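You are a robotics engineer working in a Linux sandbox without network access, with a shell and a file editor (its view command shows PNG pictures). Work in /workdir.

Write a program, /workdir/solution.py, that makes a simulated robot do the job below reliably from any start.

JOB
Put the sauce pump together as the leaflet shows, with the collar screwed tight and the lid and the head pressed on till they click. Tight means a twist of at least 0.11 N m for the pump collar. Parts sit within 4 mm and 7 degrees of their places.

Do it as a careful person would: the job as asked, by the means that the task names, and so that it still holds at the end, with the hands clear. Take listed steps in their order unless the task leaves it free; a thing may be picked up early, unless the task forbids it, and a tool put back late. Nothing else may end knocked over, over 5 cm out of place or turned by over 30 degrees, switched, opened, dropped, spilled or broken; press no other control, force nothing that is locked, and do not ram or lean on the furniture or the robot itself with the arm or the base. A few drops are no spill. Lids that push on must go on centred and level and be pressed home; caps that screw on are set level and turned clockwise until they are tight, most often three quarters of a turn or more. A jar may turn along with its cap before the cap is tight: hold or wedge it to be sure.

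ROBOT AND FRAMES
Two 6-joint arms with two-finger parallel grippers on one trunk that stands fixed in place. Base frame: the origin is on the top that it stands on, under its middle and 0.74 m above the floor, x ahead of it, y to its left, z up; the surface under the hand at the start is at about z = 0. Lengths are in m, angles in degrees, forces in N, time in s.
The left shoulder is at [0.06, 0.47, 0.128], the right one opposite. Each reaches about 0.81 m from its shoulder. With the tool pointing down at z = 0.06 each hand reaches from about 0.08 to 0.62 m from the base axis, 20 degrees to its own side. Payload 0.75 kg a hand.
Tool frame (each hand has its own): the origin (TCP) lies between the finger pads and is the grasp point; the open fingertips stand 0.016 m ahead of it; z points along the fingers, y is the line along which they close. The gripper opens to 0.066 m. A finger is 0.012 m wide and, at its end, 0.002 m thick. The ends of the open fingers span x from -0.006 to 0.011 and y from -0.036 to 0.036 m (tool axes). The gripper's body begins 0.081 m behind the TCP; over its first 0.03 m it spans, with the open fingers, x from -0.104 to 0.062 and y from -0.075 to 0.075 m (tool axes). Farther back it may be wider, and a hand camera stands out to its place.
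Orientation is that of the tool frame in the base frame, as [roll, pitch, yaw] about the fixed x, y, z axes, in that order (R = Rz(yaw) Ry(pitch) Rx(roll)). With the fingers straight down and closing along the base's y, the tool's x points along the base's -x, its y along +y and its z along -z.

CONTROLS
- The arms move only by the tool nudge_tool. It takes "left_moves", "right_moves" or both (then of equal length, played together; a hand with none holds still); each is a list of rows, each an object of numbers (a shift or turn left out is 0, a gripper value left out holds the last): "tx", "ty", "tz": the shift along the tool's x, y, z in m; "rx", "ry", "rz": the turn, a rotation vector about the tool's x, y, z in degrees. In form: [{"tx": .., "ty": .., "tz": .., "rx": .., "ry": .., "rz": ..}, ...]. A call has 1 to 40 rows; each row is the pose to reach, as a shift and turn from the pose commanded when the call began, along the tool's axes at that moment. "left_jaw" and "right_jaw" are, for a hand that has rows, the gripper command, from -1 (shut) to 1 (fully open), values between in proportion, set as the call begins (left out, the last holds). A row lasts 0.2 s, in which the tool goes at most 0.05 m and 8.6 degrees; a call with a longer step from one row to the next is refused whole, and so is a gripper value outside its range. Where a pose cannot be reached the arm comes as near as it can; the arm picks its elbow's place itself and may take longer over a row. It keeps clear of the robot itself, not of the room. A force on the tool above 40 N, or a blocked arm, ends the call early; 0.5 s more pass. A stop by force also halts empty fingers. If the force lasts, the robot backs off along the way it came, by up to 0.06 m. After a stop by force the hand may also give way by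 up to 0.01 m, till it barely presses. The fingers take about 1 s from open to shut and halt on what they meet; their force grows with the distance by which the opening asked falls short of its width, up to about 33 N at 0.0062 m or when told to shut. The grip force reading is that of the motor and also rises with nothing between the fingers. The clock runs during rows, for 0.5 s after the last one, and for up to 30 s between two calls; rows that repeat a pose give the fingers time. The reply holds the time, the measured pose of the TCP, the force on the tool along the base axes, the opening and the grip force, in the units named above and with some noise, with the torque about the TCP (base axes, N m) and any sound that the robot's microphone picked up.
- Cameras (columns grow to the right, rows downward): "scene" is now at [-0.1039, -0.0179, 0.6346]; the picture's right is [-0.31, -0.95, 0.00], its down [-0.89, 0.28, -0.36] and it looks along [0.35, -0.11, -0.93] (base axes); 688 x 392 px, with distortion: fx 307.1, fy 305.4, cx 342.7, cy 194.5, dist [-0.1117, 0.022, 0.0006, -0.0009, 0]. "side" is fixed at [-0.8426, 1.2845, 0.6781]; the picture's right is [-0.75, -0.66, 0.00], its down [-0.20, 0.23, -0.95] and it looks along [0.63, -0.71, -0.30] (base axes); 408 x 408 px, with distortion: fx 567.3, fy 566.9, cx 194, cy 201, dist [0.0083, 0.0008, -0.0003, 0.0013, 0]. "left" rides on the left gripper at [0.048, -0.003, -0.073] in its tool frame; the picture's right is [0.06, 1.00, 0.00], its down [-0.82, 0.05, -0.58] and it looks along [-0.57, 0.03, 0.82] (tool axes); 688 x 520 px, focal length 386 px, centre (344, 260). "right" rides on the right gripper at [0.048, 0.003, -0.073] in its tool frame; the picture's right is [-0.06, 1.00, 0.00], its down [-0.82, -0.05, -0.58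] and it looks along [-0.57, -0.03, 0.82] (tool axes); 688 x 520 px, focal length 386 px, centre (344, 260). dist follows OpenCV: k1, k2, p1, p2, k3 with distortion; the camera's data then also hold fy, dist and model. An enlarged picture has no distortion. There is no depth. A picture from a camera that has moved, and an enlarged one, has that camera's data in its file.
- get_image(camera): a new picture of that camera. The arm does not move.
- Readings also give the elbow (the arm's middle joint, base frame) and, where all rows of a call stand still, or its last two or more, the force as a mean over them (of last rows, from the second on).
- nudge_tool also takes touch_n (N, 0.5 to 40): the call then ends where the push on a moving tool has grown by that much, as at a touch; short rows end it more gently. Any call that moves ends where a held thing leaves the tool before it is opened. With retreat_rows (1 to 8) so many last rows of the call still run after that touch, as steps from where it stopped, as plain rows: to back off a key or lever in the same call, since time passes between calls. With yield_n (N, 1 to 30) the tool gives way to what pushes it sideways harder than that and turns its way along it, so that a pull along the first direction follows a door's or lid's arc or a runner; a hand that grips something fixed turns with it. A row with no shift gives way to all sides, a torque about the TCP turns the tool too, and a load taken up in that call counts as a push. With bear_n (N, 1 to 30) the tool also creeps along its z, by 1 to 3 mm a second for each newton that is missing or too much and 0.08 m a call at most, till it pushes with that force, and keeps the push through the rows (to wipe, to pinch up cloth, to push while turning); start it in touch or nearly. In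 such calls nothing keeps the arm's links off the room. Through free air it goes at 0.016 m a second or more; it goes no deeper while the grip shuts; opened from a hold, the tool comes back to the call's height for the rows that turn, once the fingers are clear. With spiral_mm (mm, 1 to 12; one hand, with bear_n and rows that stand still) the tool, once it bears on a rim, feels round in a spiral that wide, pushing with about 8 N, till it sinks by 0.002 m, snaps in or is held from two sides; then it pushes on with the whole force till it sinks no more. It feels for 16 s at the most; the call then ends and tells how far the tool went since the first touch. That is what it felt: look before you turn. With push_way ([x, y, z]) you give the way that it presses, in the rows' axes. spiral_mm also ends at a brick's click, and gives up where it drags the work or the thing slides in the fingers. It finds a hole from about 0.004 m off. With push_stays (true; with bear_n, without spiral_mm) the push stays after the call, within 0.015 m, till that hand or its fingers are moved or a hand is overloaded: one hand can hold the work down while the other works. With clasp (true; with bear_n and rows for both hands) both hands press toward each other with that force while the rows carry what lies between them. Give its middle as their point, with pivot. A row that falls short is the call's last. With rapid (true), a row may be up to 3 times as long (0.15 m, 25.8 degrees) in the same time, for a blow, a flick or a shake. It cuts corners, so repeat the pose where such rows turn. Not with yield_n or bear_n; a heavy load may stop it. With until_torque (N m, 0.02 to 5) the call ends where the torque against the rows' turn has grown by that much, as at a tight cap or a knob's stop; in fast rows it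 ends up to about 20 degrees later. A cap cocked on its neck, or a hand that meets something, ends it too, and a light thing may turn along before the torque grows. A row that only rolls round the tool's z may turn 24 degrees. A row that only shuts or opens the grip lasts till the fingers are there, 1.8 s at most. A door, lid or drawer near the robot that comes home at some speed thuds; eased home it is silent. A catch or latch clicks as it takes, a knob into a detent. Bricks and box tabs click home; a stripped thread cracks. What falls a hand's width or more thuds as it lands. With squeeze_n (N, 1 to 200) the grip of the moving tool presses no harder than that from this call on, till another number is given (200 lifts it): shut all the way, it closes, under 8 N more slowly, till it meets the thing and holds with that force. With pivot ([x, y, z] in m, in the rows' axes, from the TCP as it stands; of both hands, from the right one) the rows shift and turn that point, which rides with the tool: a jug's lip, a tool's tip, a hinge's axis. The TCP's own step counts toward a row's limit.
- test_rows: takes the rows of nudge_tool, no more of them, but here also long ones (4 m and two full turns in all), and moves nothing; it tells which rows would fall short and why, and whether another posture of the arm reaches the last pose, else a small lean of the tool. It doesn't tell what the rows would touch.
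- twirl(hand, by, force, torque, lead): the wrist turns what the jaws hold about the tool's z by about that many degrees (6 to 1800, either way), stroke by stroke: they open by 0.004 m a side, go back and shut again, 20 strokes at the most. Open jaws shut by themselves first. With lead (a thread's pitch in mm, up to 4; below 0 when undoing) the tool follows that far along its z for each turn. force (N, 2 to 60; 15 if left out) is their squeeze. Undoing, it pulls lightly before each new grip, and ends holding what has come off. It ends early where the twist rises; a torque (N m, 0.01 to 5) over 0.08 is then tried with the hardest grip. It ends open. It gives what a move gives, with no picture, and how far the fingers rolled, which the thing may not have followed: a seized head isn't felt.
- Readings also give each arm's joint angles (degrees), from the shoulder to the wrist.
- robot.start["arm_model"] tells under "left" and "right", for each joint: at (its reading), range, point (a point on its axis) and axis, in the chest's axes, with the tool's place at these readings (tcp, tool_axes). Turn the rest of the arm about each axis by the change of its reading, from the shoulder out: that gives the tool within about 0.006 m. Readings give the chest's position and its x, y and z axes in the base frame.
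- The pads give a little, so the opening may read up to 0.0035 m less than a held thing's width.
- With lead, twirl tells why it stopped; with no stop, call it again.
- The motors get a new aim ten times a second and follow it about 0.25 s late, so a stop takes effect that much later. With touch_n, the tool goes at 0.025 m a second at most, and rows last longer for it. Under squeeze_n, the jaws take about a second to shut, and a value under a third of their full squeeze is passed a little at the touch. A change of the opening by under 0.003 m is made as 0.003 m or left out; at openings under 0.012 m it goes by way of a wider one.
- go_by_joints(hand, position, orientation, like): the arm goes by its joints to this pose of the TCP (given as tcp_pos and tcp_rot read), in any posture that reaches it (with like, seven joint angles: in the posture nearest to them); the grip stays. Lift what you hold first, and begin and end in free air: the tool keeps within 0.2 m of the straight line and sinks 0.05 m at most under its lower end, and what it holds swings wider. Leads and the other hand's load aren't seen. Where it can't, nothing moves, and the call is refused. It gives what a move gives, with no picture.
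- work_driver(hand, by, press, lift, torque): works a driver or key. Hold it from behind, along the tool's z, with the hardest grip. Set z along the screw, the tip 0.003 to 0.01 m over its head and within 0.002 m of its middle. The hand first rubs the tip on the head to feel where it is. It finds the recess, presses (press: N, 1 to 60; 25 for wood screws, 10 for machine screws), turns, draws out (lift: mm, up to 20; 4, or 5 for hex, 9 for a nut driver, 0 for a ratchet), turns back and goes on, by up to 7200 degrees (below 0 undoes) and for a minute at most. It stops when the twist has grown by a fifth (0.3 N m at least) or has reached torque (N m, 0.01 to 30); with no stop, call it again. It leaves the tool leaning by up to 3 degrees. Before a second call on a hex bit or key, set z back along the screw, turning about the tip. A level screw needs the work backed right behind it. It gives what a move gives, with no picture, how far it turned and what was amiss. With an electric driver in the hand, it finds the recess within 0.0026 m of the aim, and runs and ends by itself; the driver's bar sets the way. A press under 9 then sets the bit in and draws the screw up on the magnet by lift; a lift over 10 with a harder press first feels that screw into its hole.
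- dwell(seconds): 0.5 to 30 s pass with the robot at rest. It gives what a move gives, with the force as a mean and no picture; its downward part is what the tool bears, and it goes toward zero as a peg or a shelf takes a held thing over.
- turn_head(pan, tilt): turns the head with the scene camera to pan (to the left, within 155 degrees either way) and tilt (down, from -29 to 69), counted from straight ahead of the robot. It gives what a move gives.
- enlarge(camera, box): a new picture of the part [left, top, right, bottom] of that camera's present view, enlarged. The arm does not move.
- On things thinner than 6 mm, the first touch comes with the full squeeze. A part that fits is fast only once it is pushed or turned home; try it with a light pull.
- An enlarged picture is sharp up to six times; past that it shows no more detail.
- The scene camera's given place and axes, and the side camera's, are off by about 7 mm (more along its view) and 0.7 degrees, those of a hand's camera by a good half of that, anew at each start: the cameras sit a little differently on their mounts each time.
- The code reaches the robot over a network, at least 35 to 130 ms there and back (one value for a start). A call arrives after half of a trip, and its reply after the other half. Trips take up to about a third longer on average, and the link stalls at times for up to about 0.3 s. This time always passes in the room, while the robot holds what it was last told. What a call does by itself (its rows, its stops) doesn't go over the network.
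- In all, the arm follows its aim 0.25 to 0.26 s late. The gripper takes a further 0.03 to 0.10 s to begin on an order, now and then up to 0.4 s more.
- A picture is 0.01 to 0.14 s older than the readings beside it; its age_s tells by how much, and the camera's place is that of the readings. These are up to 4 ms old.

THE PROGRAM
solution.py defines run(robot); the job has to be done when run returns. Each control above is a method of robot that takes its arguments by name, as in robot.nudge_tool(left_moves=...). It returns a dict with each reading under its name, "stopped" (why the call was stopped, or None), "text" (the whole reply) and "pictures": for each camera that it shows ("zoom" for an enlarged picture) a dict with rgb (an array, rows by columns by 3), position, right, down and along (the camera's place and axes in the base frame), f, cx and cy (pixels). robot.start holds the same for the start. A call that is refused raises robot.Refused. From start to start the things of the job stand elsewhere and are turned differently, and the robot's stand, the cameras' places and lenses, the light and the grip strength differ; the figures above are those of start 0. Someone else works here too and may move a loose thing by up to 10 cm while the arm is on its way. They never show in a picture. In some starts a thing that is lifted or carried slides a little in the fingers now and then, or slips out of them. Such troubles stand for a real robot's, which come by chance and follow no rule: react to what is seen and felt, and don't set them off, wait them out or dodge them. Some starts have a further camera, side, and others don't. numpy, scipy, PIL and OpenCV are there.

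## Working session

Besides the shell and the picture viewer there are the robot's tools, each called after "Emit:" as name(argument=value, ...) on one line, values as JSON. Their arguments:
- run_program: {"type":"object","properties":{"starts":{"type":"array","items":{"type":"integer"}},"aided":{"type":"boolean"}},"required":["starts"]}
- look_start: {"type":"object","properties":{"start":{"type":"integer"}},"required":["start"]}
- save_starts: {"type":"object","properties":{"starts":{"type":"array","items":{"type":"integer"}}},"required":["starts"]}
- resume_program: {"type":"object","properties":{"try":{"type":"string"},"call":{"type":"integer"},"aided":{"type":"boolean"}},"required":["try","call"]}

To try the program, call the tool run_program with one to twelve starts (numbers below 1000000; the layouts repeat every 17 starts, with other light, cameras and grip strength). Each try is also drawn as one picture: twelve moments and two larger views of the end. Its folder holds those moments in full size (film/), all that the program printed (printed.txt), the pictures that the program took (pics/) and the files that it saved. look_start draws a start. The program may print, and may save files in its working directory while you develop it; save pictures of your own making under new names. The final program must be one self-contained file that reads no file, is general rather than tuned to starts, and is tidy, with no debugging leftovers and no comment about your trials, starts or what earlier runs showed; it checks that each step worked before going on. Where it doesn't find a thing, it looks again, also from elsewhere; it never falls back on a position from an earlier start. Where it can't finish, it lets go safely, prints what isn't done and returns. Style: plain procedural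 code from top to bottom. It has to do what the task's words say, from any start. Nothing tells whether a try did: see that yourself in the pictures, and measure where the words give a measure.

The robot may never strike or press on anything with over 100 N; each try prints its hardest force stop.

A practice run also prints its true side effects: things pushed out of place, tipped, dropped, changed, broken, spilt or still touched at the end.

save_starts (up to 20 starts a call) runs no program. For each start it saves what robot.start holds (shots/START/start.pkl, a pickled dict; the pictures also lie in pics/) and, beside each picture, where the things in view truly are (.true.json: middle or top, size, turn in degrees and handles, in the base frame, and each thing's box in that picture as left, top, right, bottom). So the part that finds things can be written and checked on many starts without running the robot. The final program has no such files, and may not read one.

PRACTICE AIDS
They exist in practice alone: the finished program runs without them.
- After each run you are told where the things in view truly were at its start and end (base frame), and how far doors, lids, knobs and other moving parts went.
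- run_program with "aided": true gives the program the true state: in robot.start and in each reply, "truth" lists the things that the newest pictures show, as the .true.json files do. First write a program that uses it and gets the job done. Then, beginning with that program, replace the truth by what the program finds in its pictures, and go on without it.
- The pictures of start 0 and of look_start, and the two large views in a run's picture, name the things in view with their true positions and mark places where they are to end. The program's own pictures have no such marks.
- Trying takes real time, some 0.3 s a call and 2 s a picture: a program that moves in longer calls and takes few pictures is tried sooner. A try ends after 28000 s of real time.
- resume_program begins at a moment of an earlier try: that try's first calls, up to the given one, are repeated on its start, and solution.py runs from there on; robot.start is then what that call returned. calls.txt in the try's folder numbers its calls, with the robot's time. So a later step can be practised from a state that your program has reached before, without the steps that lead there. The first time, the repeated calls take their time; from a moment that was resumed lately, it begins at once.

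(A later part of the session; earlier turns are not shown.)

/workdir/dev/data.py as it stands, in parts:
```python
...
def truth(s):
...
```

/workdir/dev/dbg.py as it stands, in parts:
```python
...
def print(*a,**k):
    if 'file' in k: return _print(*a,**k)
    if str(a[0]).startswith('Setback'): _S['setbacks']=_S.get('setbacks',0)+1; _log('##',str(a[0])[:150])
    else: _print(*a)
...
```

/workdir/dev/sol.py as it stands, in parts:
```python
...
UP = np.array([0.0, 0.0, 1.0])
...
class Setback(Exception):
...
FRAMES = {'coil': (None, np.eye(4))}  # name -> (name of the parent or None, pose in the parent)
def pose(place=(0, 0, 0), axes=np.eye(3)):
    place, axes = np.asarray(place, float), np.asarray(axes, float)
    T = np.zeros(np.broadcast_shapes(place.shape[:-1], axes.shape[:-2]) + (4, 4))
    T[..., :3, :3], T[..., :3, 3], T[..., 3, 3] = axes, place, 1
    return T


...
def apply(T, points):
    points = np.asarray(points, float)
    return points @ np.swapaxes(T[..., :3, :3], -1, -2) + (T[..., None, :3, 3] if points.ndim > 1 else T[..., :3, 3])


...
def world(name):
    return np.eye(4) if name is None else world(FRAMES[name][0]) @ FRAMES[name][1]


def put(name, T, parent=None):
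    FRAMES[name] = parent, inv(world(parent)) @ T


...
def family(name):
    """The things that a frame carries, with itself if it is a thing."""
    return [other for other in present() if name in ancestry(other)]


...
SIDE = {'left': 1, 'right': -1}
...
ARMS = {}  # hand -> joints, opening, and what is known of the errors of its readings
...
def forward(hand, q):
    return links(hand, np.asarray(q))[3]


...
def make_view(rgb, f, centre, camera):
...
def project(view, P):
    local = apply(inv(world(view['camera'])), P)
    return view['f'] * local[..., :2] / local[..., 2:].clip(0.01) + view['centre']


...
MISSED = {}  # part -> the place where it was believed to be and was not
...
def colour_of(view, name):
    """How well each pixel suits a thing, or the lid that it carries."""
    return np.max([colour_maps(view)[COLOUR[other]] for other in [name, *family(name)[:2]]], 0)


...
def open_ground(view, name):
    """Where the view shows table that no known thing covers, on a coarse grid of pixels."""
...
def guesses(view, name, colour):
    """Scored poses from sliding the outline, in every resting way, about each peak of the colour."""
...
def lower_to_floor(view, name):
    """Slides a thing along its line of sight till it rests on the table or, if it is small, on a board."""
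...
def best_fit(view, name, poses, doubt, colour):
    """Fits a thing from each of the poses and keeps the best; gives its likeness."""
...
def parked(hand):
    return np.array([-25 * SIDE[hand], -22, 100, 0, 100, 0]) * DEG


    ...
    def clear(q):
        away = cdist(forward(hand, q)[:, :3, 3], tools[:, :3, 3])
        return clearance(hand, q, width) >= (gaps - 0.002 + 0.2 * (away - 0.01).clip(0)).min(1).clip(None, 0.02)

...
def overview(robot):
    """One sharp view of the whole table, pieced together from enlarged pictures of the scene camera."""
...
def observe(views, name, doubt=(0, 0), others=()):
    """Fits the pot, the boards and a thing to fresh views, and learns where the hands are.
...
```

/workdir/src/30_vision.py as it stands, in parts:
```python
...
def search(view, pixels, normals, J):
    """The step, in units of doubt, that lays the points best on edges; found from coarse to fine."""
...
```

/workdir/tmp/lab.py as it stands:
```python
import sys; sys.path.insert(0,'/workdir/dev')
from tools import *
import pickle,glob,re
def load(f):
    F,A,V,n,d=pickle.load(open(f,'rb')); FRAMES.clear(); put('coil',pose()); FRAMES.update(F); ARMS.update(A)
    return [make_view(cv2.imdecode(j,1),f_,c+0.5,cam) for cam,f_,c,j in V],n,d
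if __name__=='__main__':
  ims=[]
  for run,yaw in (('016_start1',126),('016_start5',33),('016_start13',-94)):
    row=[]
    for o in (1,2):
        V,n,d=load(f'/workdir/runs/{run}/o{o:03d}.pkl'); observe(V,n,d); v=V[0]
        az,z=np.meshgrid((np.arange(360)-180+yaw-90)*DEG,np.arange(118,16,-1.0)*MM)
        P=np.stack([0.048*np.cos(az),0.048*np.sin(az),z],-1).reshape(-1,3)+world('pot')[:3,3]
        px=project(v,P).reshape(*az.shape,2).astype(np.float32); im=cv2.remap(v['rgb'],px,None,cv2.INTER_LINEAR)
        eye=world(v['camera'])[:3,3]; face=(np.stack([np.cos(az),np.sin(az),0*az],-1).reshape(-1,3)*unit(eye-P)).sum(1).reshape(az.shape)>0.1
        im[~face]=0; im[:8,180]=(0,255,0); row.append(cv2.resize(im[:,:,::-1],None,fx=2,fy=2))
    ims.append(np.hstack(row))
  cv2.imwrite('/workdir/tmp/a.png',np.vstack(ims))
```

```bash
cd /workdir && grep -n "install ball" -A42 runs/023_start35/log.txt | grep -v "settle\|drive\|jaws" | cut -c1-170 | head -34; echo; grep -n "install ball" -A24 runs/023_start43/log.txt | grep -v "settle\|drive\|jaws" | cut -c1-170 | head -14;  echo; grep -n "FAULT down ball" -A44 runs/022_start18/log.txt | grep -v "settle\|drive\|jaws" | cut -c1-170 | head -34; grep "find ball" runs/023_start{35,43}/log.txt | head -3
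```

```text
119: 215/ 226 c157  install ball
120- 215/ 226 c157   survey
123- 225/ 235 c168   fetch ball
125- 234/ 241 c170    obs 23 ball [34] pot [0] | ball [1.3 0.  0.1] 0.0 | right [-2.1 -0.6 -0.4] 1.1 err [-0.4 -0.1 -0.5]
126- 234/ 241 c170    close_on right ball 1104
130- 240/ 246 c174     obs 24 ball [34 29] pot [0 0] | ball [ 0.5 -0.2  0.8] 0.0 | right [-0.1  0.7  0.4] 0.3 err [ 0.1 -0.3  0.3]
131- 240/ 246 c174  ## Setback: the ball is not where it was
132- 240/ 246 c174  recover
134: 247/ 249 c177  install ball
135- 247/ 249 c177   survey
137- 253/ 259 c187    find ball False 0.10 true [0.238, -0.274, 0.015] 1
138- 253/ 259 c187      saved 25
139- 253/ 259 c187   hunt ball
141- 260/ 263 c189    obs 26 pot [73] pot [73] | pot [-0.7  1.9  0. ] 0.0 | right [ 0.7 -1.4  0.5] 0.4 err [-0.6 -0.6  0. ]
142- 260/ 264 c189    find ball True 0.39 [-158.3  -11.     5.6] lean 0 true [0.238, -0.274, 0.015] 1
143- 260/ 264 c189      saved 27
144- 260/ 264 c189   fetch ball
146- 272/ 275 c191    obs 28 ball [18] pot [0] |  err [-395.7  263.6   -9.4]
147- 272/ 275 c191  ## Setback: the ball is not where it was
148- 272/ 275 c191  recover
149: 274/ 276 c192  install ball
150- 274/ 276 c192   survey
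152- 293/ 304 c202    find ball True 0.41 [ 236.6 -276.9   14.2] lean 0 true [0.238, -0.274, 0.015] 1
153- 293/ 304 c202   fetch ball
155- 300/ 312 c204    obs 29 ball [62] pot [0] | ball [ 0.8 -0.1  0.4] 0.0 | right [ 0.6 -0.1  1.6] 1.0 err [-0.7 -0.5 -0.4]
156- 300/ 312 c204    close_on right ball 1876
159- 306/ 316 c207        truth plunger [0.195, -0.286, 0.059] yaw -80.0 tilt 6
161- 306/ 317 c208     obs 30 ball [62 64] pot [0 0] | ball [-0.2  0.6  0.5] 0.0 | right [-1.  -0.1 -0.6] 0.2 err [-0.9  0.1  0. ]
162- 314/ 326 c213        truth plunger [0.196, -0.285, 0.059] yaw -81.0 tilt 4
163- 315/ 327 c214        truth plunger [0.195, -0.282, 0.058] yaw -81.0 tilt 2
165- 320/ 332 c217        truth plunger [0.196, -0.281, 0.058] yaw -81.0 tilt 0
167- 320/ 332 c217    lift ball
169- 322/ 334 c218   insert ball
172- 333/ 343 c220    line_up ball (right,scene,left)

114: 210/ 218 c149  install ball
115- 210/ 218 c149   survey
118- 220/ 228 c160   fetch ball
120- 229/ 233 c162    obs 22 ball [31] pot [75] | ball [ 2.9 -2.7 -0.3] 0.0 | right [ 0.5 -0.7 -0.3] 0.7 | pot [-0.1  0.8  0. ] 0.0 err [56.8 47.1  7.2]
122- 241/ 243 c165    obs 23 ball [31] pot [72] | ball [ 4.1 -0.8  0.2] 0.0 | right [ 1.3 -2.3 -0.9] 0.3 | pot [-1.2  0.9  0. ] 0.0 err [62.2 45.4  7.4]
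123- 241/ 243 c165    close_on right ball 2152
127- 248/ 249 c170     obs 24 ball [32 27] pot [71 68] | ball [ 0.1 -0.3  1. ] 0.0 | right [-1.3 -0.1 -0.1] 1.0 | pot [-0.  0.  0.] 0.0 err [62.3 45.1  8.5]
128- 248/ 249 c170  ## Setback: the ball is not where it was
129- 248/ 249 c170  recover
131: 255/ 252 c173  install ball
132- 255/ 252 c173   survey
134- 258/ 261 c183    find ball True 0.30 [  96.9 -220.5    6.5] lean 0 true [0.09, -0.221, 0.007] 0
135- 258/ 261 c183   fetch ball
137- 264/ 267 c185    obs 25 ball [62] pot [67] | ball [-4.1  0.9  0.4] 0.0 | right [ 1.6 -2.3  0.4] 0.6 | pot [0.1 1.  0. ] 0.0 err [-1.6 -1.  -0.1]

200: 376/ 387 c263   ## FAULT down ball
201- 376/ 387 c263   clear_away
202- 376/ 387 c263    set_down ball
204- 386/ 393 c266     obs 37 ball [60] pot [0] | ball [-1.   1.7 -1. ] 0.8 | right [-0.9  1.7 -0.8] 0.8 err [-2.  -2.   0.3]
208- 398/ 397 c271  ## Setback: injected
209- 398/ 397 c271  recover
210- 400/ 398 c272  clear_away
211- 400/ 398 c272  install ball
212- 400/ 398 c272   survey
213- 400/ 404 c281   fetch ball
215- 406/ 408 c283    obs 38 ball [61] pot [0] | ball [-0.1  0.1  0.1] 0.0 | right [ 0.1 -0.1 -0.7] 0.3 err [-3.3 -2.5  0.9]
216- 406/ 409 c283    close_on right ball 1197
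220- 413/ 412 c288     obs 39 ball [61 56] pot [0 0] | ball [-0.  -0.   0.1] 0.0 | right [-0.   0.7 -0.2] 0.1 err [-3.3 -2.5  1. ]
223- 420/ 415 c292    lift ball
225- 423/ 416 c293   insert ball
228- 431/ 420 c295    line_up ball (right,scene,left)
229- 431/ 424 c298     obs 40 ball [51  0 55] pot [68 75 72] | ball [0.4 0.9 0.5] 0.4 | left [-2.2 -1.3 -2.7] 1.2 | right [-0.   0.4  1.1] 0.4 | pot [ 0.1 -0.1  0. ] 0.0 
231- 437/ 431 c304     obs 41 ball [82  0 67] pot [67 75 71] | ball [ 0.2  0.2 -0.1] 0.0 | left [ 0.1  0.2 -0.2] 0.1 | right [-0.   0.   0.2] 0.0 | pot [-0.1 -0.1  0. ] 0
233- 443/ 437 c309     obs 42 ball [82  0 65] pot [65 74 70] | ball [-0.3 -0.1 -0.1] 0.1 | left [0.2 0.1 0. ] 0.0 | right [-0.3 -0.  -0.1] 0.1 | pot [0. 0. 0.] 0.0 err [-
234- 443/ 437 c309    sink ball -0.003
235- 448/ 439 c311       TEXT nudge_tool ['heard: thud'] None
237- 450/ 440 c312   is_seated ball
240- 458/ 444 c315    obs 43 pot [81] pot [81] | pot [-0.2  0.5  0. ] 0.0 | right [ 0.6 -0.  -0.2] 0.6 err [-4.2 -7.6 -0. ]
241- 458/ 444 c316    -> is_seated True cpu 0.7
242- 458/ 444 c316   SEAT ball True [0. 0. 0.] [-0.  0.  0.]
243- 458/ 444 c316  install spring
244- 458/ 444 c316   survey
runs/023_start35/log.txt:   7/  21 c15   find ball True 0.42 [ 236.8 -277.7   14.5] lean 0 true [0.238, -0.274, 0.015] 0
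runs/023_start35/log.txt: 253/ 259 c187    find ball False 0.10 true [0.238, -0.274, 0.015] 1
runs/023_start35/log.txt: 260/ 264 c189    find ball True 0.39 [-158.3  -11.     5.6] lean 0 true [0.238, -0.274, 0.015] 1
```

```bash
cd /workdir && python3 - <<'EOF'
import cv2,numpy as np,pickle
def im(r,n): return cv2.imread(f'runs/{r}/o{n:03d}.jpg')
V=pickle.load(open('runs/023_start35/o027.pkl','rb'))[2][0]; a=cv2.imdecode(V[3],1)[:,:,::-1]
rows=[np.hstack([im('023_start35',24),a]),np.hstack([im('023_start35',30),im('023_start35',28)]),np.hstack([im('023_start43',22),im('023_start43',24)])]
cv2.imwrite('tmp/cat.jpg',np.vstack(rows),[1,88])
EOF
```

```text
(no output)
```

View /workdir/tmp/cat.jpg

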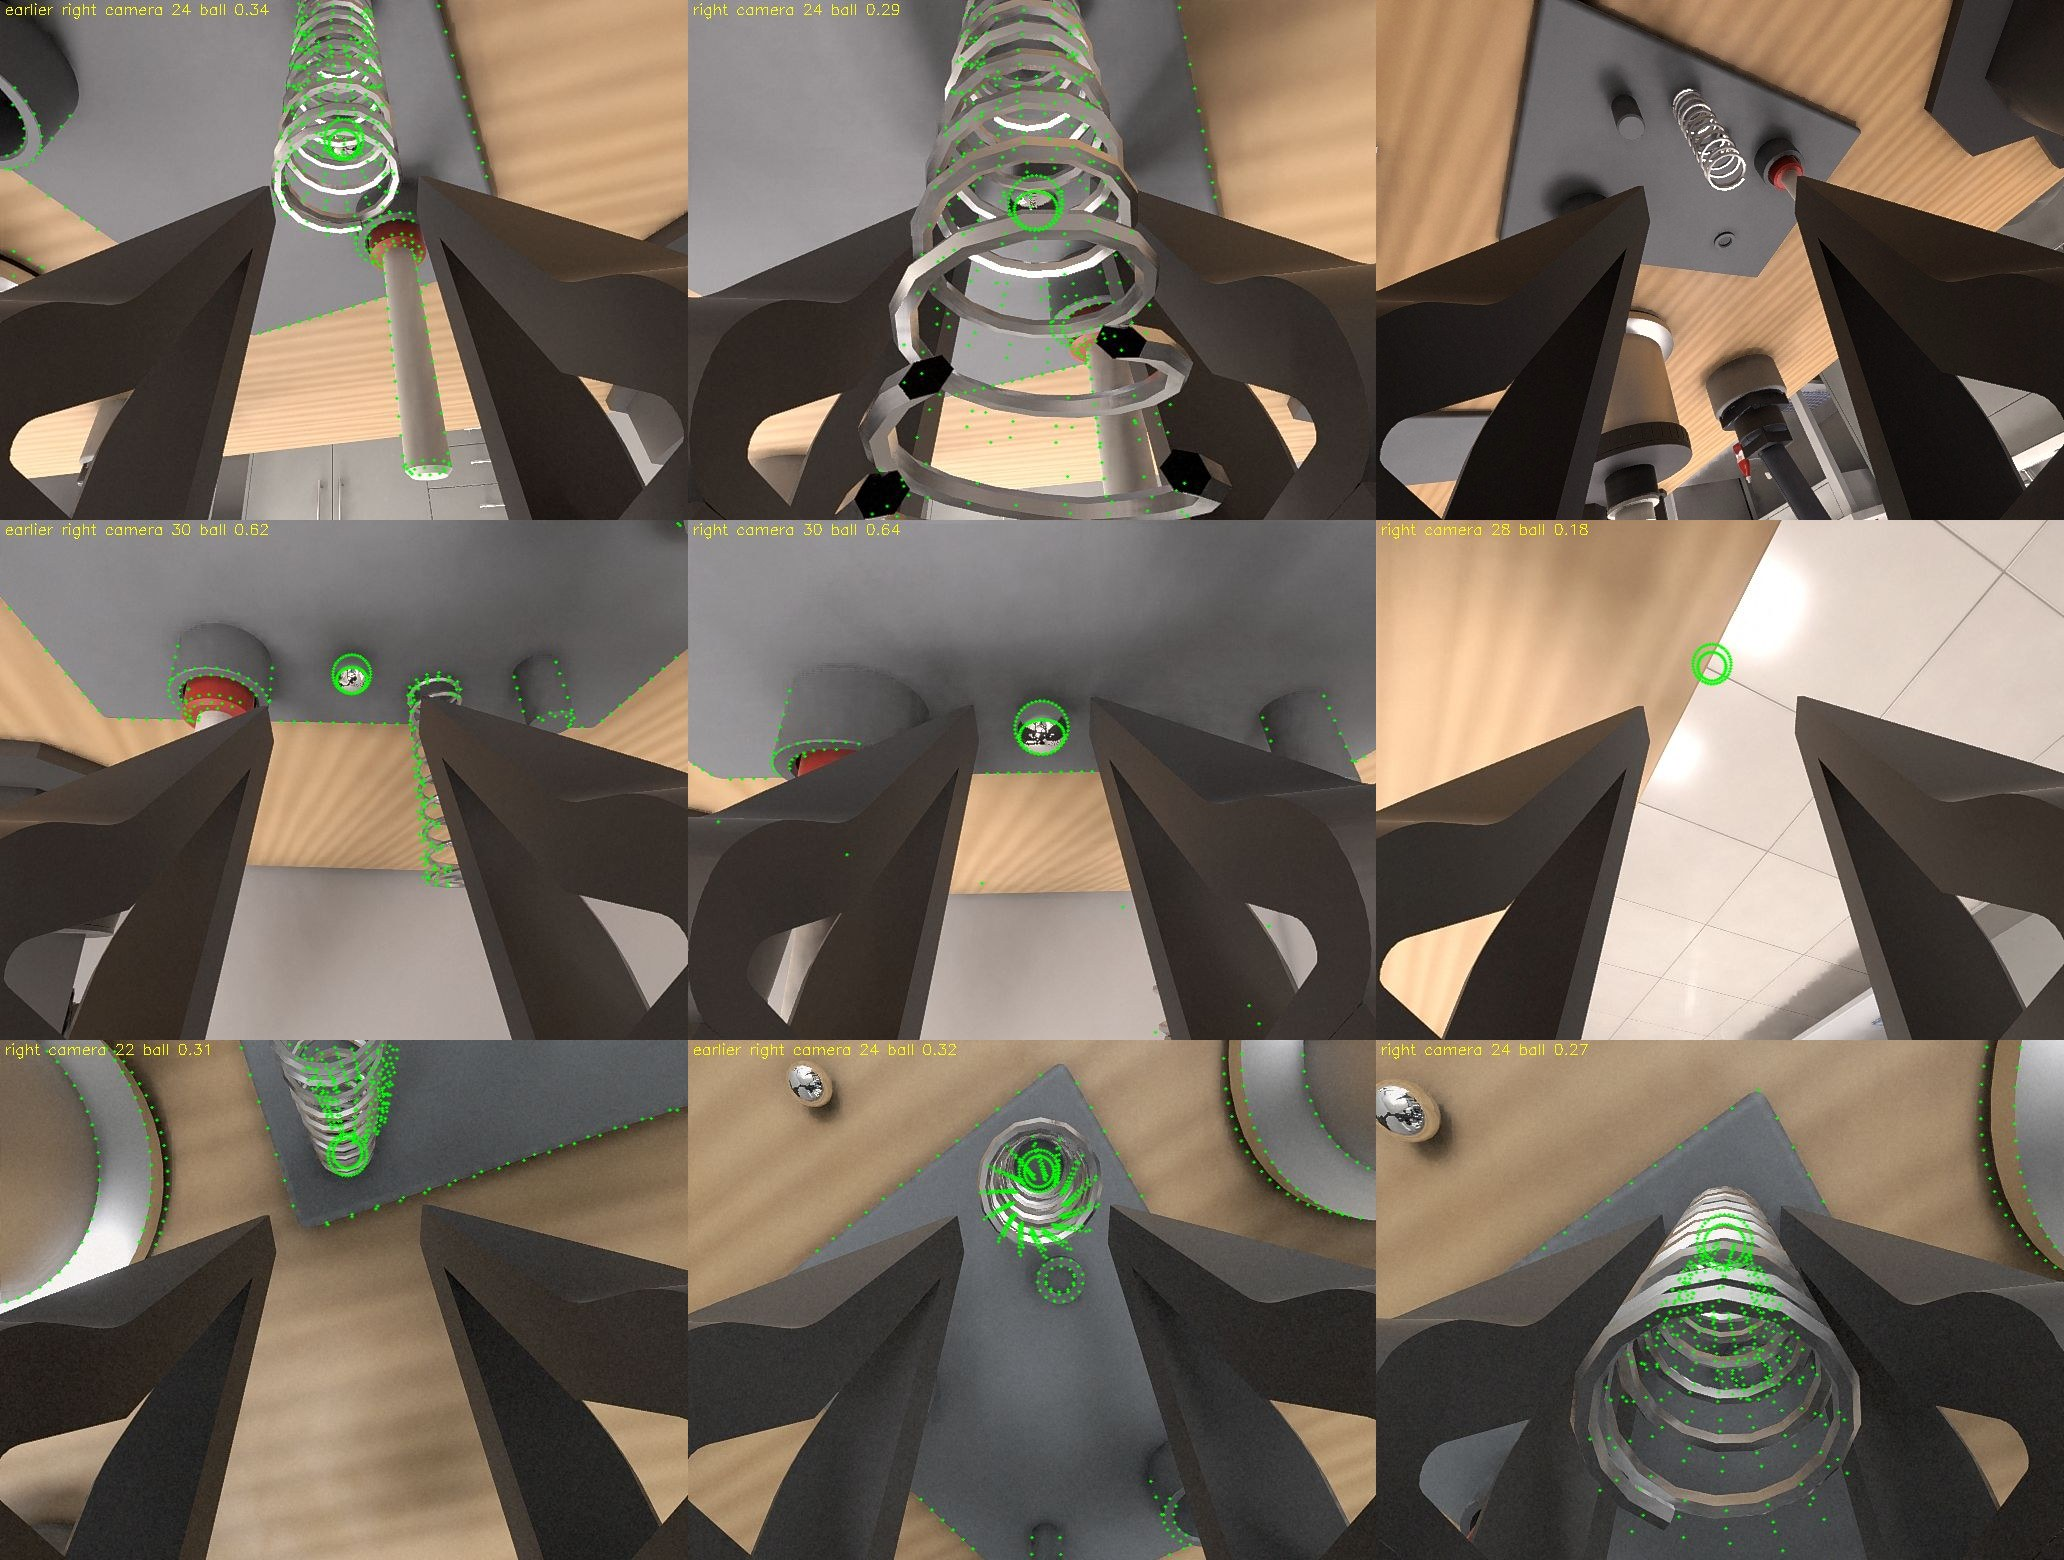

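```bash
cd /workdir && grep "find spring\|find ball" runs/023_start43/log.txt | cut -c1-140; python3 - <<'EOF'
import glob,re,numpy as np,collections
Q=collections.defaultdict(list)
for f in sorted(glob.glob('runs/02[0-3]_*/log.txt')):
    mode=None
    for l in open(f):
        m=re.search(r'c\d+ +(fetch|lift|insert|install|hand_over|set_down|hunt) (\w+)',l)
        if m: mode=m[1]
        m=re.search(r'obs \d+ (\w+) \[([ \d]+)\]',l)
        if m and mode=='fetch' and m[1]!='pot':
            e=re.search(r'err \[([^\]]*)\]',l); e=np.linalg.norm(list(map(float,e[1].split()))) if e else 0
            Q[m[1],e<15].append(int(m[2].split()[-1]))
        m=re.search(r'find (ball|spring) (\w+) ([\d.]+) (\[[^\]]*\])?.*true (\[[^\]]*\])',l)
        if m and m[4]:
            e=np.linalg.norm(np.array(list(map(float,m[4][1:-1].split())))-1000*np.array(eval(m[5])))
            Q['find '+m[1]+(' hunt' if mode=='hunt' else ''),e<25].append(int(100*float(m[3])))
for k in sorted(Q): v=sorted(Q[k]); print(k,len(v),v[:14],'med',v[len(v)//2],'max',v[-1])
EOF
```

```text
   6/  20 c15   find spring True 0.49 [ 159.4 -175.7   46.7] lean 8 true [0.152, -0.174, 0.046] 0
   6/  21 c15   find ball True 0.32 [ 148.5 -166.9   14.5] lean 0 true [0.09, -0.221, 0.007] 0
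 258/ 261 c183    find ball True 0.30 [  96.9 -220.5    6.5] lean 0 true [0.09, -0.221, 0.007] 0
('ball', np.False_) 4 [18, 27, 31, 31] med 31 max 31
('ball', np.True_) 91 [16, 18, 28, 29, 31, 33, 34, 34, 38, 39, 40, 41, 43, 43] med 55 max 71
('barrel', np.True_) 70 [45, 52, 54, 55, 56, 58, 58, 61, 61, 62, 62, 62, 62, 63] med 68 max 78
('collar', np.True_) 52 [66, 67, 68, 68, 68, 68, 69, 69, 70, 71, 71, 71, 71, 71] med 75 max 86
('find ball', np.False_) 1 [32] med 32 max 32
('find ball', np.True_) 31 [25, 30, 36, 38, 40, 40, 41, 41, 42, 42, 43, 43, 44, 45] med 45 max 57
('find ball hunt', np.False_) 2 [34, 39] med 39 max 39
('find ball hunt', np.True_) 1 [32] med 32 max 32
('find spring', np.True_) 29 [40, 41, 41, 41, 42, 42, 43, 43, 43, 44, 44, 44, 44, 44] med 47 max 55
('head', True) 57 [51, 58, 59, 60, 61, 62, 63, 64, 64, 65, 66, 67, 67, 68] med 74 max 89
('lid', np.False_) 1 [7] med 7 max 7
('lid', np.True_) 69 [38, 59, 59, 59, 59, 60, 61, 61, 62, 62, 62, 63, 63, 64] med 70 max 81
('plunger', np.False_) 1 [24] med 24 max 24
('plunger', np.True_) 60 [39, 48, 58, 58, 60, 60, 61, 61, 61, 61, 62, 62, 63, 63] med 68 max 88
('spring', np.False_) 1 [23] med 23 max 23
('spring', np.True_) 76 [37, 40, 41, 41, 42, 42, 42, 43, 43, 43, 44, 44, 44, 45] med 48 max 56
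```

```bash
cd /workdir && ls runs/023_start43/pics | head -24 | tr '\n' ' '; ls runs/023_start43/pics | wc -l; cat runs/023_start43/pics/$(ls runs/023_start43/pics | grep json | sed -n 10p); head -20 runs/023_start43/calls.txt | cut -c1-150; du -sh runs; df -h . | tail -1
```

```text
000_left.json 000_left.png 000_right.json 000_right.png 000_scene.json 000_scene.png 000_side.json 000_side.png 002_scene.json 002_scene.png 003_left.json 003_left.png 004_right.json 004_right.png 007_zoom.json 007_zoom.png 008_zoom.json 008_zoom.png 009_zoom.json 009_zoom.png 010_zoom.json 010_zoom.png 011_zoom.json 011_zoom.png 708
{"position": [-0.092, -0.0001, 0.6419], "right": [-0.0015, -1.0, 0.0], "down": [-0.8837, 0.0013, -0.468], "along": [0.468, -0.0007, -0.8837], "f": 892.2, "cx": 803.2, "cy": -174.8, "age_s": 0.015}1 1.2 s turn_head
2 1.2 s get_image
3 1.3 s get_image
4 1.4 s get_image
5 3.7 s nudge_tool
6 5.8 s nudge_tool
7 5.9 s enlarge
8 6.0 s enlarge
9 6.0 s enlarge
10 6.1 s enlarge
11 6.2 s enlarge
12 6.3 s enlarge
13 6.4 s enlarge
14 6.5 s enlarge
15 6.5 s enlarge
16 16.6 s nudge_tool
17 16.6 s enlarge
18 19.5 s nudge_tool
19 19.6 s enlarge
20 22.5 s nudge_tool
5.4G	runs
/dev/vda        252G  7.3G   74G   9% /
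```

```bash
cd /workdir && cat > tmp/bset.py <<'EOF'
from lab import *
import json,os,sol
class R:
    def __init__(s,d): s.d=d; s.i=7
    def enlarge(s,**k):
        p=json.load(open(f'{s.d}/pics/{s.i:03d}_zoom.json')); p['rgb']=cv2.imread(f'{s.d}/pics/{s.i:03d}_zoom.png')[:,:,::-1].copy(); s.i+=1
        return {'pictures':{'zoom':p}}
def cases(runs):
    for d in runs:
        # first overview
        V,n,dd=load(d+'/o001.pkl'); T=pickle.load(open(d+'/t001.pkl','rb')); 
        off=world('pot')[:3,3]+0.059*UP-T['pot']['centre']; true=np.array(T['ball']['centre'])+off*[1,1,0] if 'ball' in T else world('ball')[:3,3] if 'ball' in FRAMES else None
        for h in SIDE: ARMS[h]['q']=parked(h); put(h,forward(h,parked(h)))
        yield d[-12:]+' scene',overview(R(d)),true
def hand_cases(runs):
    for d in runs:
        for f in sorted(glob.glob(d+'/o*.pkl')):
            F,A,V,n,dd=pickle.load(open(f,'rb'))
            if len(V)!=1 or V[0][0].startswith(('scene','earlier')) or dd is None or V[0][1]>500: continue
            V,n,dd=load(f)
            if any(family(h) for h in SIDE): continue
            T=pickle.load(open(f.replace('/o','/t').replace('/workdir/runs','/workdir/runs'),'rb'))
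            observe(V,n,*dd)
            off=world('pot')[:3,3]+0.059*UP-T['pot']['centre']; true=np.array(T['ball']['centre'])+off*[1,1,0] if 'ball' in T else None
            yield f[-21:-4]+' '+n,V[0],true
if __name__=='__main__':
    runs=sorted(glob.glob('/workdir/runs/02[0-3]_*'))[int(sys.argv[1])::2]; out=[]
    for gen in (cases,hand_cases):
        for tag,v,true in gen(runs):
            out.append((tag,cv2.imencode('.jpg',v['rgb'],[1,95])[1],v['f'],v['centre'],v['camera'],dict(FRAMES),{h:dict(a) for h,a in ARMS.items()},true))
    pickle.dump(out,open(f'/workdir/tmp/bset{sys.argv[1]}.pkl','wb')); print(len(out))
EOF
cd tmp; (timeout 560 python3 bset.py 0 & timeout 560 python3 bset.py 1; wait) 2>&1 | tail
```

```text
                           ~~~~~~~~^^^^^^
  File "/workdir/dev/sol.py", line 1093, in overview
    tile = enlarge(robot, 'scene', (left, top, left + 229, top + 130))
  File "/workdir/dev/sol.py", line 1071, in enlarge
    return robot.enlarge(camera=camera, box=[int(round(side)) for side in box])['pictures']['zoom']
           ~~~~~~~~~~~~~^^^^^^^^^^^^^^^^^^^^^^^^^^^^^^^^^^^^^^^^^^^^^^^^^^^^^^^
  File "/workdir/tmp/bset.py", line 6, in enlarge
    p=json.load(open(f'{s.d}/pics/{s.i:03d}_zoom.json')); p['rgb']=cv2.imread(f'{s.d}/pics/{s.i:03d}_zoom.png')[:,:,::-1].copy(); s.i+=1
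                ~~~~^^^^^^^^^^^^^^^^^^^^^^^^^^^^^^^^^^^
FileNotFoundError: [Errno 2] No such file or directory: '/workdir/runs/020_start10/pics/014_zoom.json'
```

```bash
cd /workdir/tmp && sed -i "s/^    for d in runs:\n        # first/X/; s/        # first overview/        if '020_' in d: continue/" bset.py && (timeout 570 python3 bset.py 0 & timeout 570 python3 bset.py 1; wait) 2>&1 | tail -5
```

```text
                      ~~~^^^^^^
  File "/workdir/tmp/bset.py", line 11, in cases
    V,n,dd=load(d+'/o001.pkl'); T=pickle.load(open(d+'/t001.pkl','rb'));
                                              ~~~~^^^^^^^^^^^^^^^^^^^^
FileNotFoundError: [Errno 2] No such file or directory: '/workdir/runs/021_start0/t001.pkl'
```

```bash
cd /workdir/tmp && for d in ../runs/02[0-3]_*; do echo -n "$(ls $d/t*.pkl 2>/dev/null| wc -l)/$(ls $d/o*.pkl | wc -l) "; done; python3 - <<'EOF'
s=open('bset.py').read()
s=s.replace("T=pickle.load(open(d+'/t001.pkl','rb')); ","T=truth(d)")
s=s.replace("T=pickle.load(open(f.replace('/o','/t').replace('/workdir/runs','/workdir/runs'),'rb'))","T=truth(d)\n            if 'ball' in family('pot') or n=='pot' and 'barrel' in family('pot') and 'ball' not in FRAMES: T.pop('ball',0)\n            elif '022_' in d and n not in('pot','lid','barrel'): continue")
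s=s.replace("def cases","""def truth(d):
    L=open(d+'/log.txt').read(); T={}
    for n in ('pot','ball'):
        m=re.search(r'find %s .*true (\\[[^\\]]*\\])'%n,L)
        if m: T[n]={'centre':eval(m[1])}
    return T
def cases""")
open('bset.py','w').write(s)
EOF
(timeout 570 python3 bset.py 0 & timeout 570 python3 bset.py 1; wait) 2>&1 | tail -5
```

```text
41/48 98/100 78/108 54/57 47/47 93/94 62/65 39/39 91/104 82/83 76/77 78/79 85/86 77/78 77/78 85/87 77/78 74/75 77/78 76/77 115/117 114/116 110/112 108/110 86/88 99/137 92/149 90/92            ~~~~~~~~~~~~~^^^^^^^^^^^^^^^^^^^^^^^^^^^^^^^^^^^^^^^^^^^^^^^^^^^^^^^
  File "/workdir/tmp/bset.py", line 6, in enlarge
    p=json.load(open(f'{s.d}/pics/{s.i:03d}_zoom.json')); p['rgb']=cv2.imread(f'{s.d}/pics/{s.i:03d}_zoom.png')[:,:,::-1].copy(); s.i+=1
                ~~~~^^^^^^^^^^^^^^^^^^^^^^^^^^^^^^^^^^^
FileNotFoundError: [Errno 2] No such file or directory: '/workdir/runs/021_start0/pics/009_zoom.json'
```

```bash
cd /workdir/tmp && sed -i "s/        if '020_' in d: continue/        if '020_' in d or not all(os.path.exists(f'{d}\/pics\/{i:03d}_zoom.{e}') for i in range(7,16) for e in ('json','png')): continue/" bset.py && (timeout 575 python3 bset.py 0 & timeout 575 python3 bset.py 1; wait) 2>&1 | tail -5
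```

```text
224
247
```

```bash
cd /workdir/tmp && cat > b2.py <<'EOF'
from lab import *
import sol
def restore(c):
    tag,j,f,ce,cam,F,A,true=c; FRAMES.clear(); FRAMES.update(F); ARMS.update(A); MISSED.clear()
    return tag,make_view(cv2.imdecode(j,1),f,ce+0.5,cam),true
def crop(v,p,k=3):
    r=6.5e-3*v['f']/apply(inv(world(v['camera'])),p)[2]; c=project(v,p); s=48/(k*r)
    return cv2.warpAffine(v['rgb'],np.c_[s*np.eye(2),48-s*c],(96,96),flags=cv2.INTER_CUBIC),r
if __name__=='__main__':
  out=[]
  for c in pickle.load(open(f'bset{sys.argv[1]}.pkl','rb')):
    tag,v,true=restore(c)
    if 'ball' in family('pot'): true=None
    FRAMES.pop('ball',None); put('ball',pose(-UP)); colour=colour_of(v,'ball')*open_ground(v,'ball'); seen=[]
    for T in guesses(v,'ball',colour)[:6]:
        s=best_fit(v,'ball',[T],(3,0),colour)
        if not s: continue
        lower_to_floor(v,'ball'); s=best_fit(v,'ball',[world('ball')],((1,1,0.3),0),colour); p=world('ball')[:3,3]
        if s>0.15 and all(norm(p-q)>0.003 for q in seen):
            seen.append(p); im,r=crop(v,p); out.append((tag,true is not None and norm(project(v,p)-project(v,true))<1.8*r,s,r,im,p))
  pickle.dump(out,open(f'bc{sys.argv[1]}.pkl','wb')); print(len(out))
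EOF
(timeout 575 python3 b2.py 0 & timeout 575 python3 b2.py 1; wait) 2>&1 | tail -5; cat > b3.py <<'EOF'
import pickle,cv2,numpy as np
O=sum((pickle.load(open(f'bc{i}.pkl','rb')) for i in (0,1)),[])
rows=[]
for t in (True,False):
    L=sorted([o for o in O if o[1]==t],key=lambda o:o[2]*(1 if t else -1)); print(t,len(L))
    L=L[:48]+L[48::max(1,len(L)//18)][:12] if t else L[:80]
    ims=[]
    for o in L:
        im=o[4][:,:,::-1].copy(); cv2.putText(im,'%d r%d%s'%(o[2]*100,o[3],' S'*('scene' in o[0])),(2,11),0,0.4,(0,255,0) if t else (0,0,255)); ims.append(im)
    ims+=[0*ims[0]]*(-len(ims)%20); rows+=[np.hstack(ims[i:i+20]) for i in range(0,len(ims),20)]
cv2.imwrite('cat.jpg',np.vstack(rows),[1,92])
EOF
python3 b3.py
```

```text
188
209
True 65
False 332
```

View /workdir/tmp/cat.jpg

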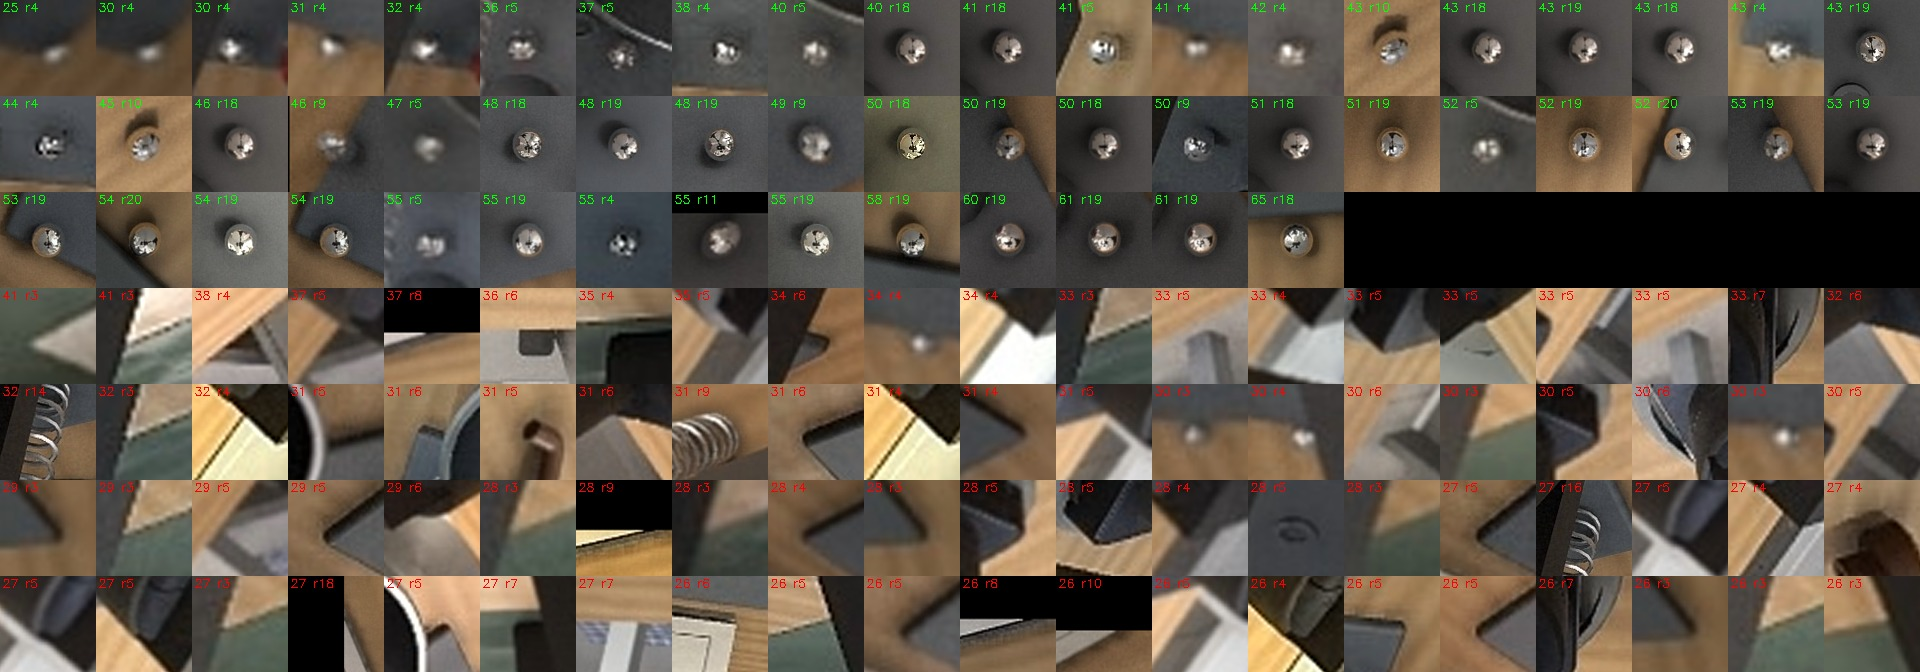

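```bash
cd /workdir/tmp && cat > b4.py <<'EOF'
import pickle,cv2,numpy as np
O=sum((pickle.load(open(f'bc{i}.pkl','rb')) for i in (0,1)),[])
print(sum('scene' in o[0] for o in O), sum('scene' in c[0] for i in (0,1) for c in pickle.load(open(f'bset{i}.pkl','rb'))))
y,x=np.mgrid[:96,:96]; R=np.hypot(x-48,y-48)/16
for pin,pout in ((85,90),(85,95),(90,85),(75,90)):
  def f(o): b=o[4][:,:,2].astype(float)+10; return np.percentile(b[R<0.9],pin)/np.percentile(b[(R>1.3)&(R<2.2)],pout)
  T=np.sort([f(o) for o in O if o[1]]); F=np.sort([f(o) for o in O if not o[1]])[::-1]
  print(pin,pout,'true',T[:14].round(2),'med',np.median(T).round(2),'\n   false',F[:24].round(2))
EOF
python3 b4.py; ls ../runs/021_start2/pics | head -30 | tr '\n' ' '
```

```text
0 0
85 90 true [1.46 1.46 1.51 1.62 1.63 1.63 1.64 1.68 1.71 1.75 1.75 1.76 1.76 1.76] med 1.95 
   false [1.81 1.8  1.75 1.73 1.71 1.69 1.64 1.6  1.6  1.58 1.52 1.44 1.43 1.42
 1.32 1.32 1.24 1.21 1.19 1.19 1.18 1.15 1.15 1.14]
85 95 true [1.19 1.43 1.44 1.58 1.59 1.62 1.63 1.63 1.69 1.72 1.73 1.73 1.73 1.73] med 1.92 
   false [1.75 1.69 1.61 1.59 1.56 1.5  1.41 1.4  1.39 1.38 1.27 1.22 1.13 1.12
 1.11 1.11 1.1  1.1  1.1  1.09 1.08 1.07 1.07 1.07]
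90 85 true [1.62 1.63 1.74 1.79 1.82 1.85 1.86 1.87 1.88 1.94 1.94 1.95 1.96 1.97] med 2.22 
   false [2.21 2.18 2.03 2.01 2.   1.97 1.92 1.86 1.85 1.82 1.79 1.78 1.77 1.75
 1.62 1.59 1.58 1.57 1.57 1.57 1.53 1.38 1.29 1.28]
75 90 true [1.18 1.28 1.29 1.4  1.41 1.43 1.43 1.45 1.46 1.46 1.47 1.47 1.5  1.51] med 1.68 
   false [1.64 1.48 1.47 1.42 1.41 1.34 1.29 1.26 1.22 1.21 1.2  1.2  1.16 1.14
 1.13 1.12 1.11 1.1  1.09 1.08 1.07 1.07 1.05 1.05]
000_left.json 000_left.png 000_right.json 000_right.png 000_scene.json 000_scene.png 000_side.json 000_side.png 002_scene.json 002_scene.png 003_left.json 003_left.png 004_right.json 004_right.png 007_zoom.json 007_zoom.png 009_zoom.json 009_zoom.png 010_zoom.json 010_zoom.png 011_zoom.json 011_zoom.png 012_zoom.json 012_zoom.png 013_zoom.json 013_zoom.png 014_zoom.json 014_zoom.png 015_zoom.json 015_zoom.png 
```

```bash
cd /workdir/tmp && cat > bset2.py <<'EOF'
from bset import *
def enl(s,**k):
    i=s.i; s.i+=1
    if not os.path.exists(f'{s.d}/pics/{i:03d}_zoom.png'): return {'pictures':{'zoom':dict(f=850,cx=1e5,cy=1e5,rgb=np.zeros((2,2,3),np.uint8))}}
    p=json.load(open(f'{s.d}/pics/{i:03d}_zoom.json')); p['rgb']=cv2.imread(f'{s.d}/pics/{i:03d}_zoom.png')[:,:,::-1].copy()
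    return {'pictures':{'zoom':p}}
R.enlarge=enl
out=[]
for d in sorted(glob.glob('/workdir/runs/02[1-3]_*')):
    n=sum(os.path.exists(f'{d}/pics/{i:03d}_zoom.png') for i in range(7,16)); print(n,end=' ')
    V,n,dd=load(d+'/o001.pkl'); T=truth(d)
    off=world('pot')[:3,3]+0.059*UP-T['pot']['centre']; true=np.array(T['ball']['centre'])+off*[1,1,0] if 'ball' in T else world('ball')[:3,3] if 'ball' in FRAMES else None
    for h in SIDE: ARMS[h]['q']=parked(h); put(h,forward(h,parked(h)))
    v=overview(R(d)); out.append((d[-12:]+' scene',cv2.imencode('.jpg',v['rgb'],[1,95])[1],v['f'],v['centre'],v['camera'],dict(FRAMES),{h:dict(a) for h,a in ARMS.items()},true))
pickle.dump(out,open('bset2.pkl','wb'))
EOF
python3 bset2.py && python3 b2.py 2 && cat > b3.py <<'EOF'
import pickle,cv2,numpy as np
O=sum((pickle.load(open(f'bc{i}.pkl','rb')) for i in (0,1,2)),[])
y,x=np.mgrid[:96,:96]; R=np.hypot(x-48,y-48)/16
def f(o): b=o[4][:,:,2].astype(float)+10; return np.percentile(b[R<0.9],85)/np.percentile(b[(R>1.3)&(R<2.2)],92)
rows=[]
for L in ([o for o in O if o[1] and 'scene' in o[0]], sorted([o for o in O if not o[1] and 'scene' in o[0]],key=lambda o:-o[2])[:20],sorted([o for o in O if not o[1]],key=lambda o:-f(o))[:20]):
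    ims=[]
    for o in L:
        im=o[4][:,:,::-1].copy(); cv2.putText(im,'%d %.2f%s'%(o[2]*100,f(o),' S'*('scene' in o[0])),(2,11),0,0.4,(0,255,0) if o[1] else (0,0,255)); ims.append(im)
    ims+=[0*ims[0]]*(-len(ims)%20); rows+=[np.hstack(ims[i:i+20]) for i in range(0,len(ims),20)]
cv2.imwrite('cat.jpg',np.vstack(rows),[1,92])
EOF
python3 b3.py
```

```text
8 8 8 8 8 8 8 8 8 8 8 8 8 8 8 8 8 8 8 8 30
```

View /workdir/tmp/cat.jpg

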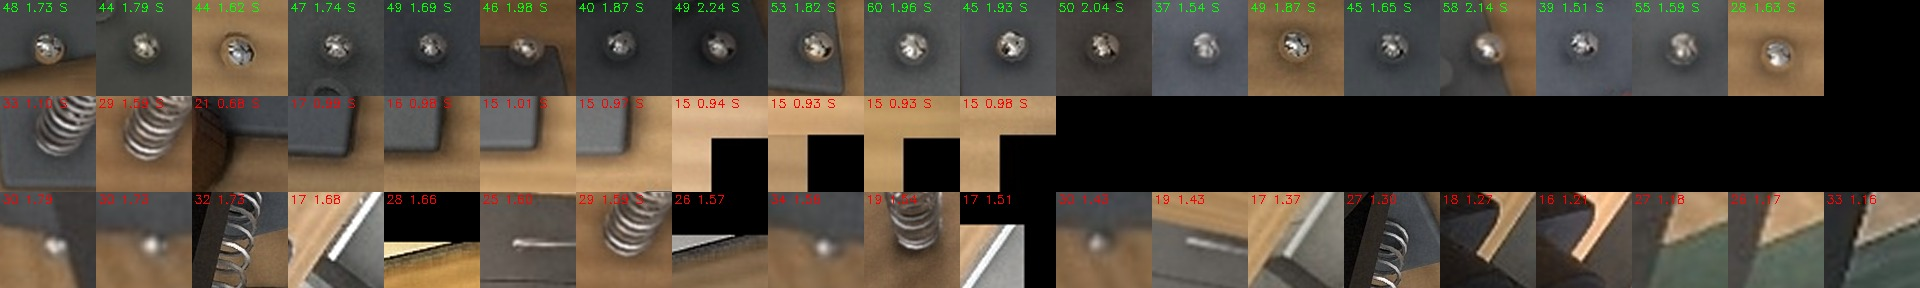

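```bash
cd /workdir/tmp && cat > b4.py <<'EOF'
import pickle,cv2,numpy as np
O=sum((pickle.load(open(f'bc{i}.pkl','rb')) for i in (0,1,2)),[])
y,x=np.mgrid[:96,:96]; R=np.hypot(x-48,y-48)/16
for pin,pout,r1,r2 in ((90,98,1.3,2.2),(90,99,1.3,2.2),(95,99,1.3,2.0),(90,98,1.2,1.9),(95,100,1.3,2.0)):
  def f(o): b=o[4][:,:,2].astype(float)+10; return np.percentile(b[R<0.9],pin)/np.percentile(b[(R>r1)&(R<r2)],pout)
  T=np.sort([f(o) for o in O if o[1]]); F=np.sort([f(o) for o in O if not o[1]])[::-1]
  print(pin,pout,r1,r2,'true',T[:10].round(2),'med',np.median(T).round(2),'\n   false',F[:13].round(2))
EOF
python3 b4.py
```

```text
90 98 1.3 2.2 true [0.95 1.53 1.54 1.58 1.62 1.66 1.67 1.7  1.7  1.7 ] med 2.08 
   false [1.84 1.83 1.77 1.63 1.53 1.41 1.34 1.3  1.21 1.12 1.09 1.09 1.09]
90 99 1.3 2.2 true [0.85 1.52 1.53 1.56 1.6  1.64 1.66 1.67 1.68 1.68] med 2.05 
   false [1.79 1.79 1.75 1.53 1.51 1.21 1.12 1.1  1.09 1.08 1.08 1.07 1.05]
95 99 1.3 2.0 true [1.07 1.68 1.73 1.78 1.81 1.85 1.87 1.91 1.93 1.93] med 2.4 
   false [1.99 1.98 1.87 1.82 1.68 1.27 1.23 1.22 1.18 1.16 1.13 1.12 1.09]
90 98 1.2 1.9 true [0.93 1.57 1.59 1.59 1.65 1.67 1.67 1.71 1.72 1.72] med 2.11 
   false [1.77 1.77 1.67 1.59 1.51 1.31 1.24 1.17 1.1  1.1  1.09 1.08 1.08]
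95 100 1.3 2.0 true [0.86 1.66 1.66 1.68 1.72 1.77 1.78 1.8  1.85 1.87] med 2.32 
   false [1.84 1.83 1.66 1.66 1.66 1.18 1.1  1.06 1.06 1.04 1.03 1.03 1.02]
```

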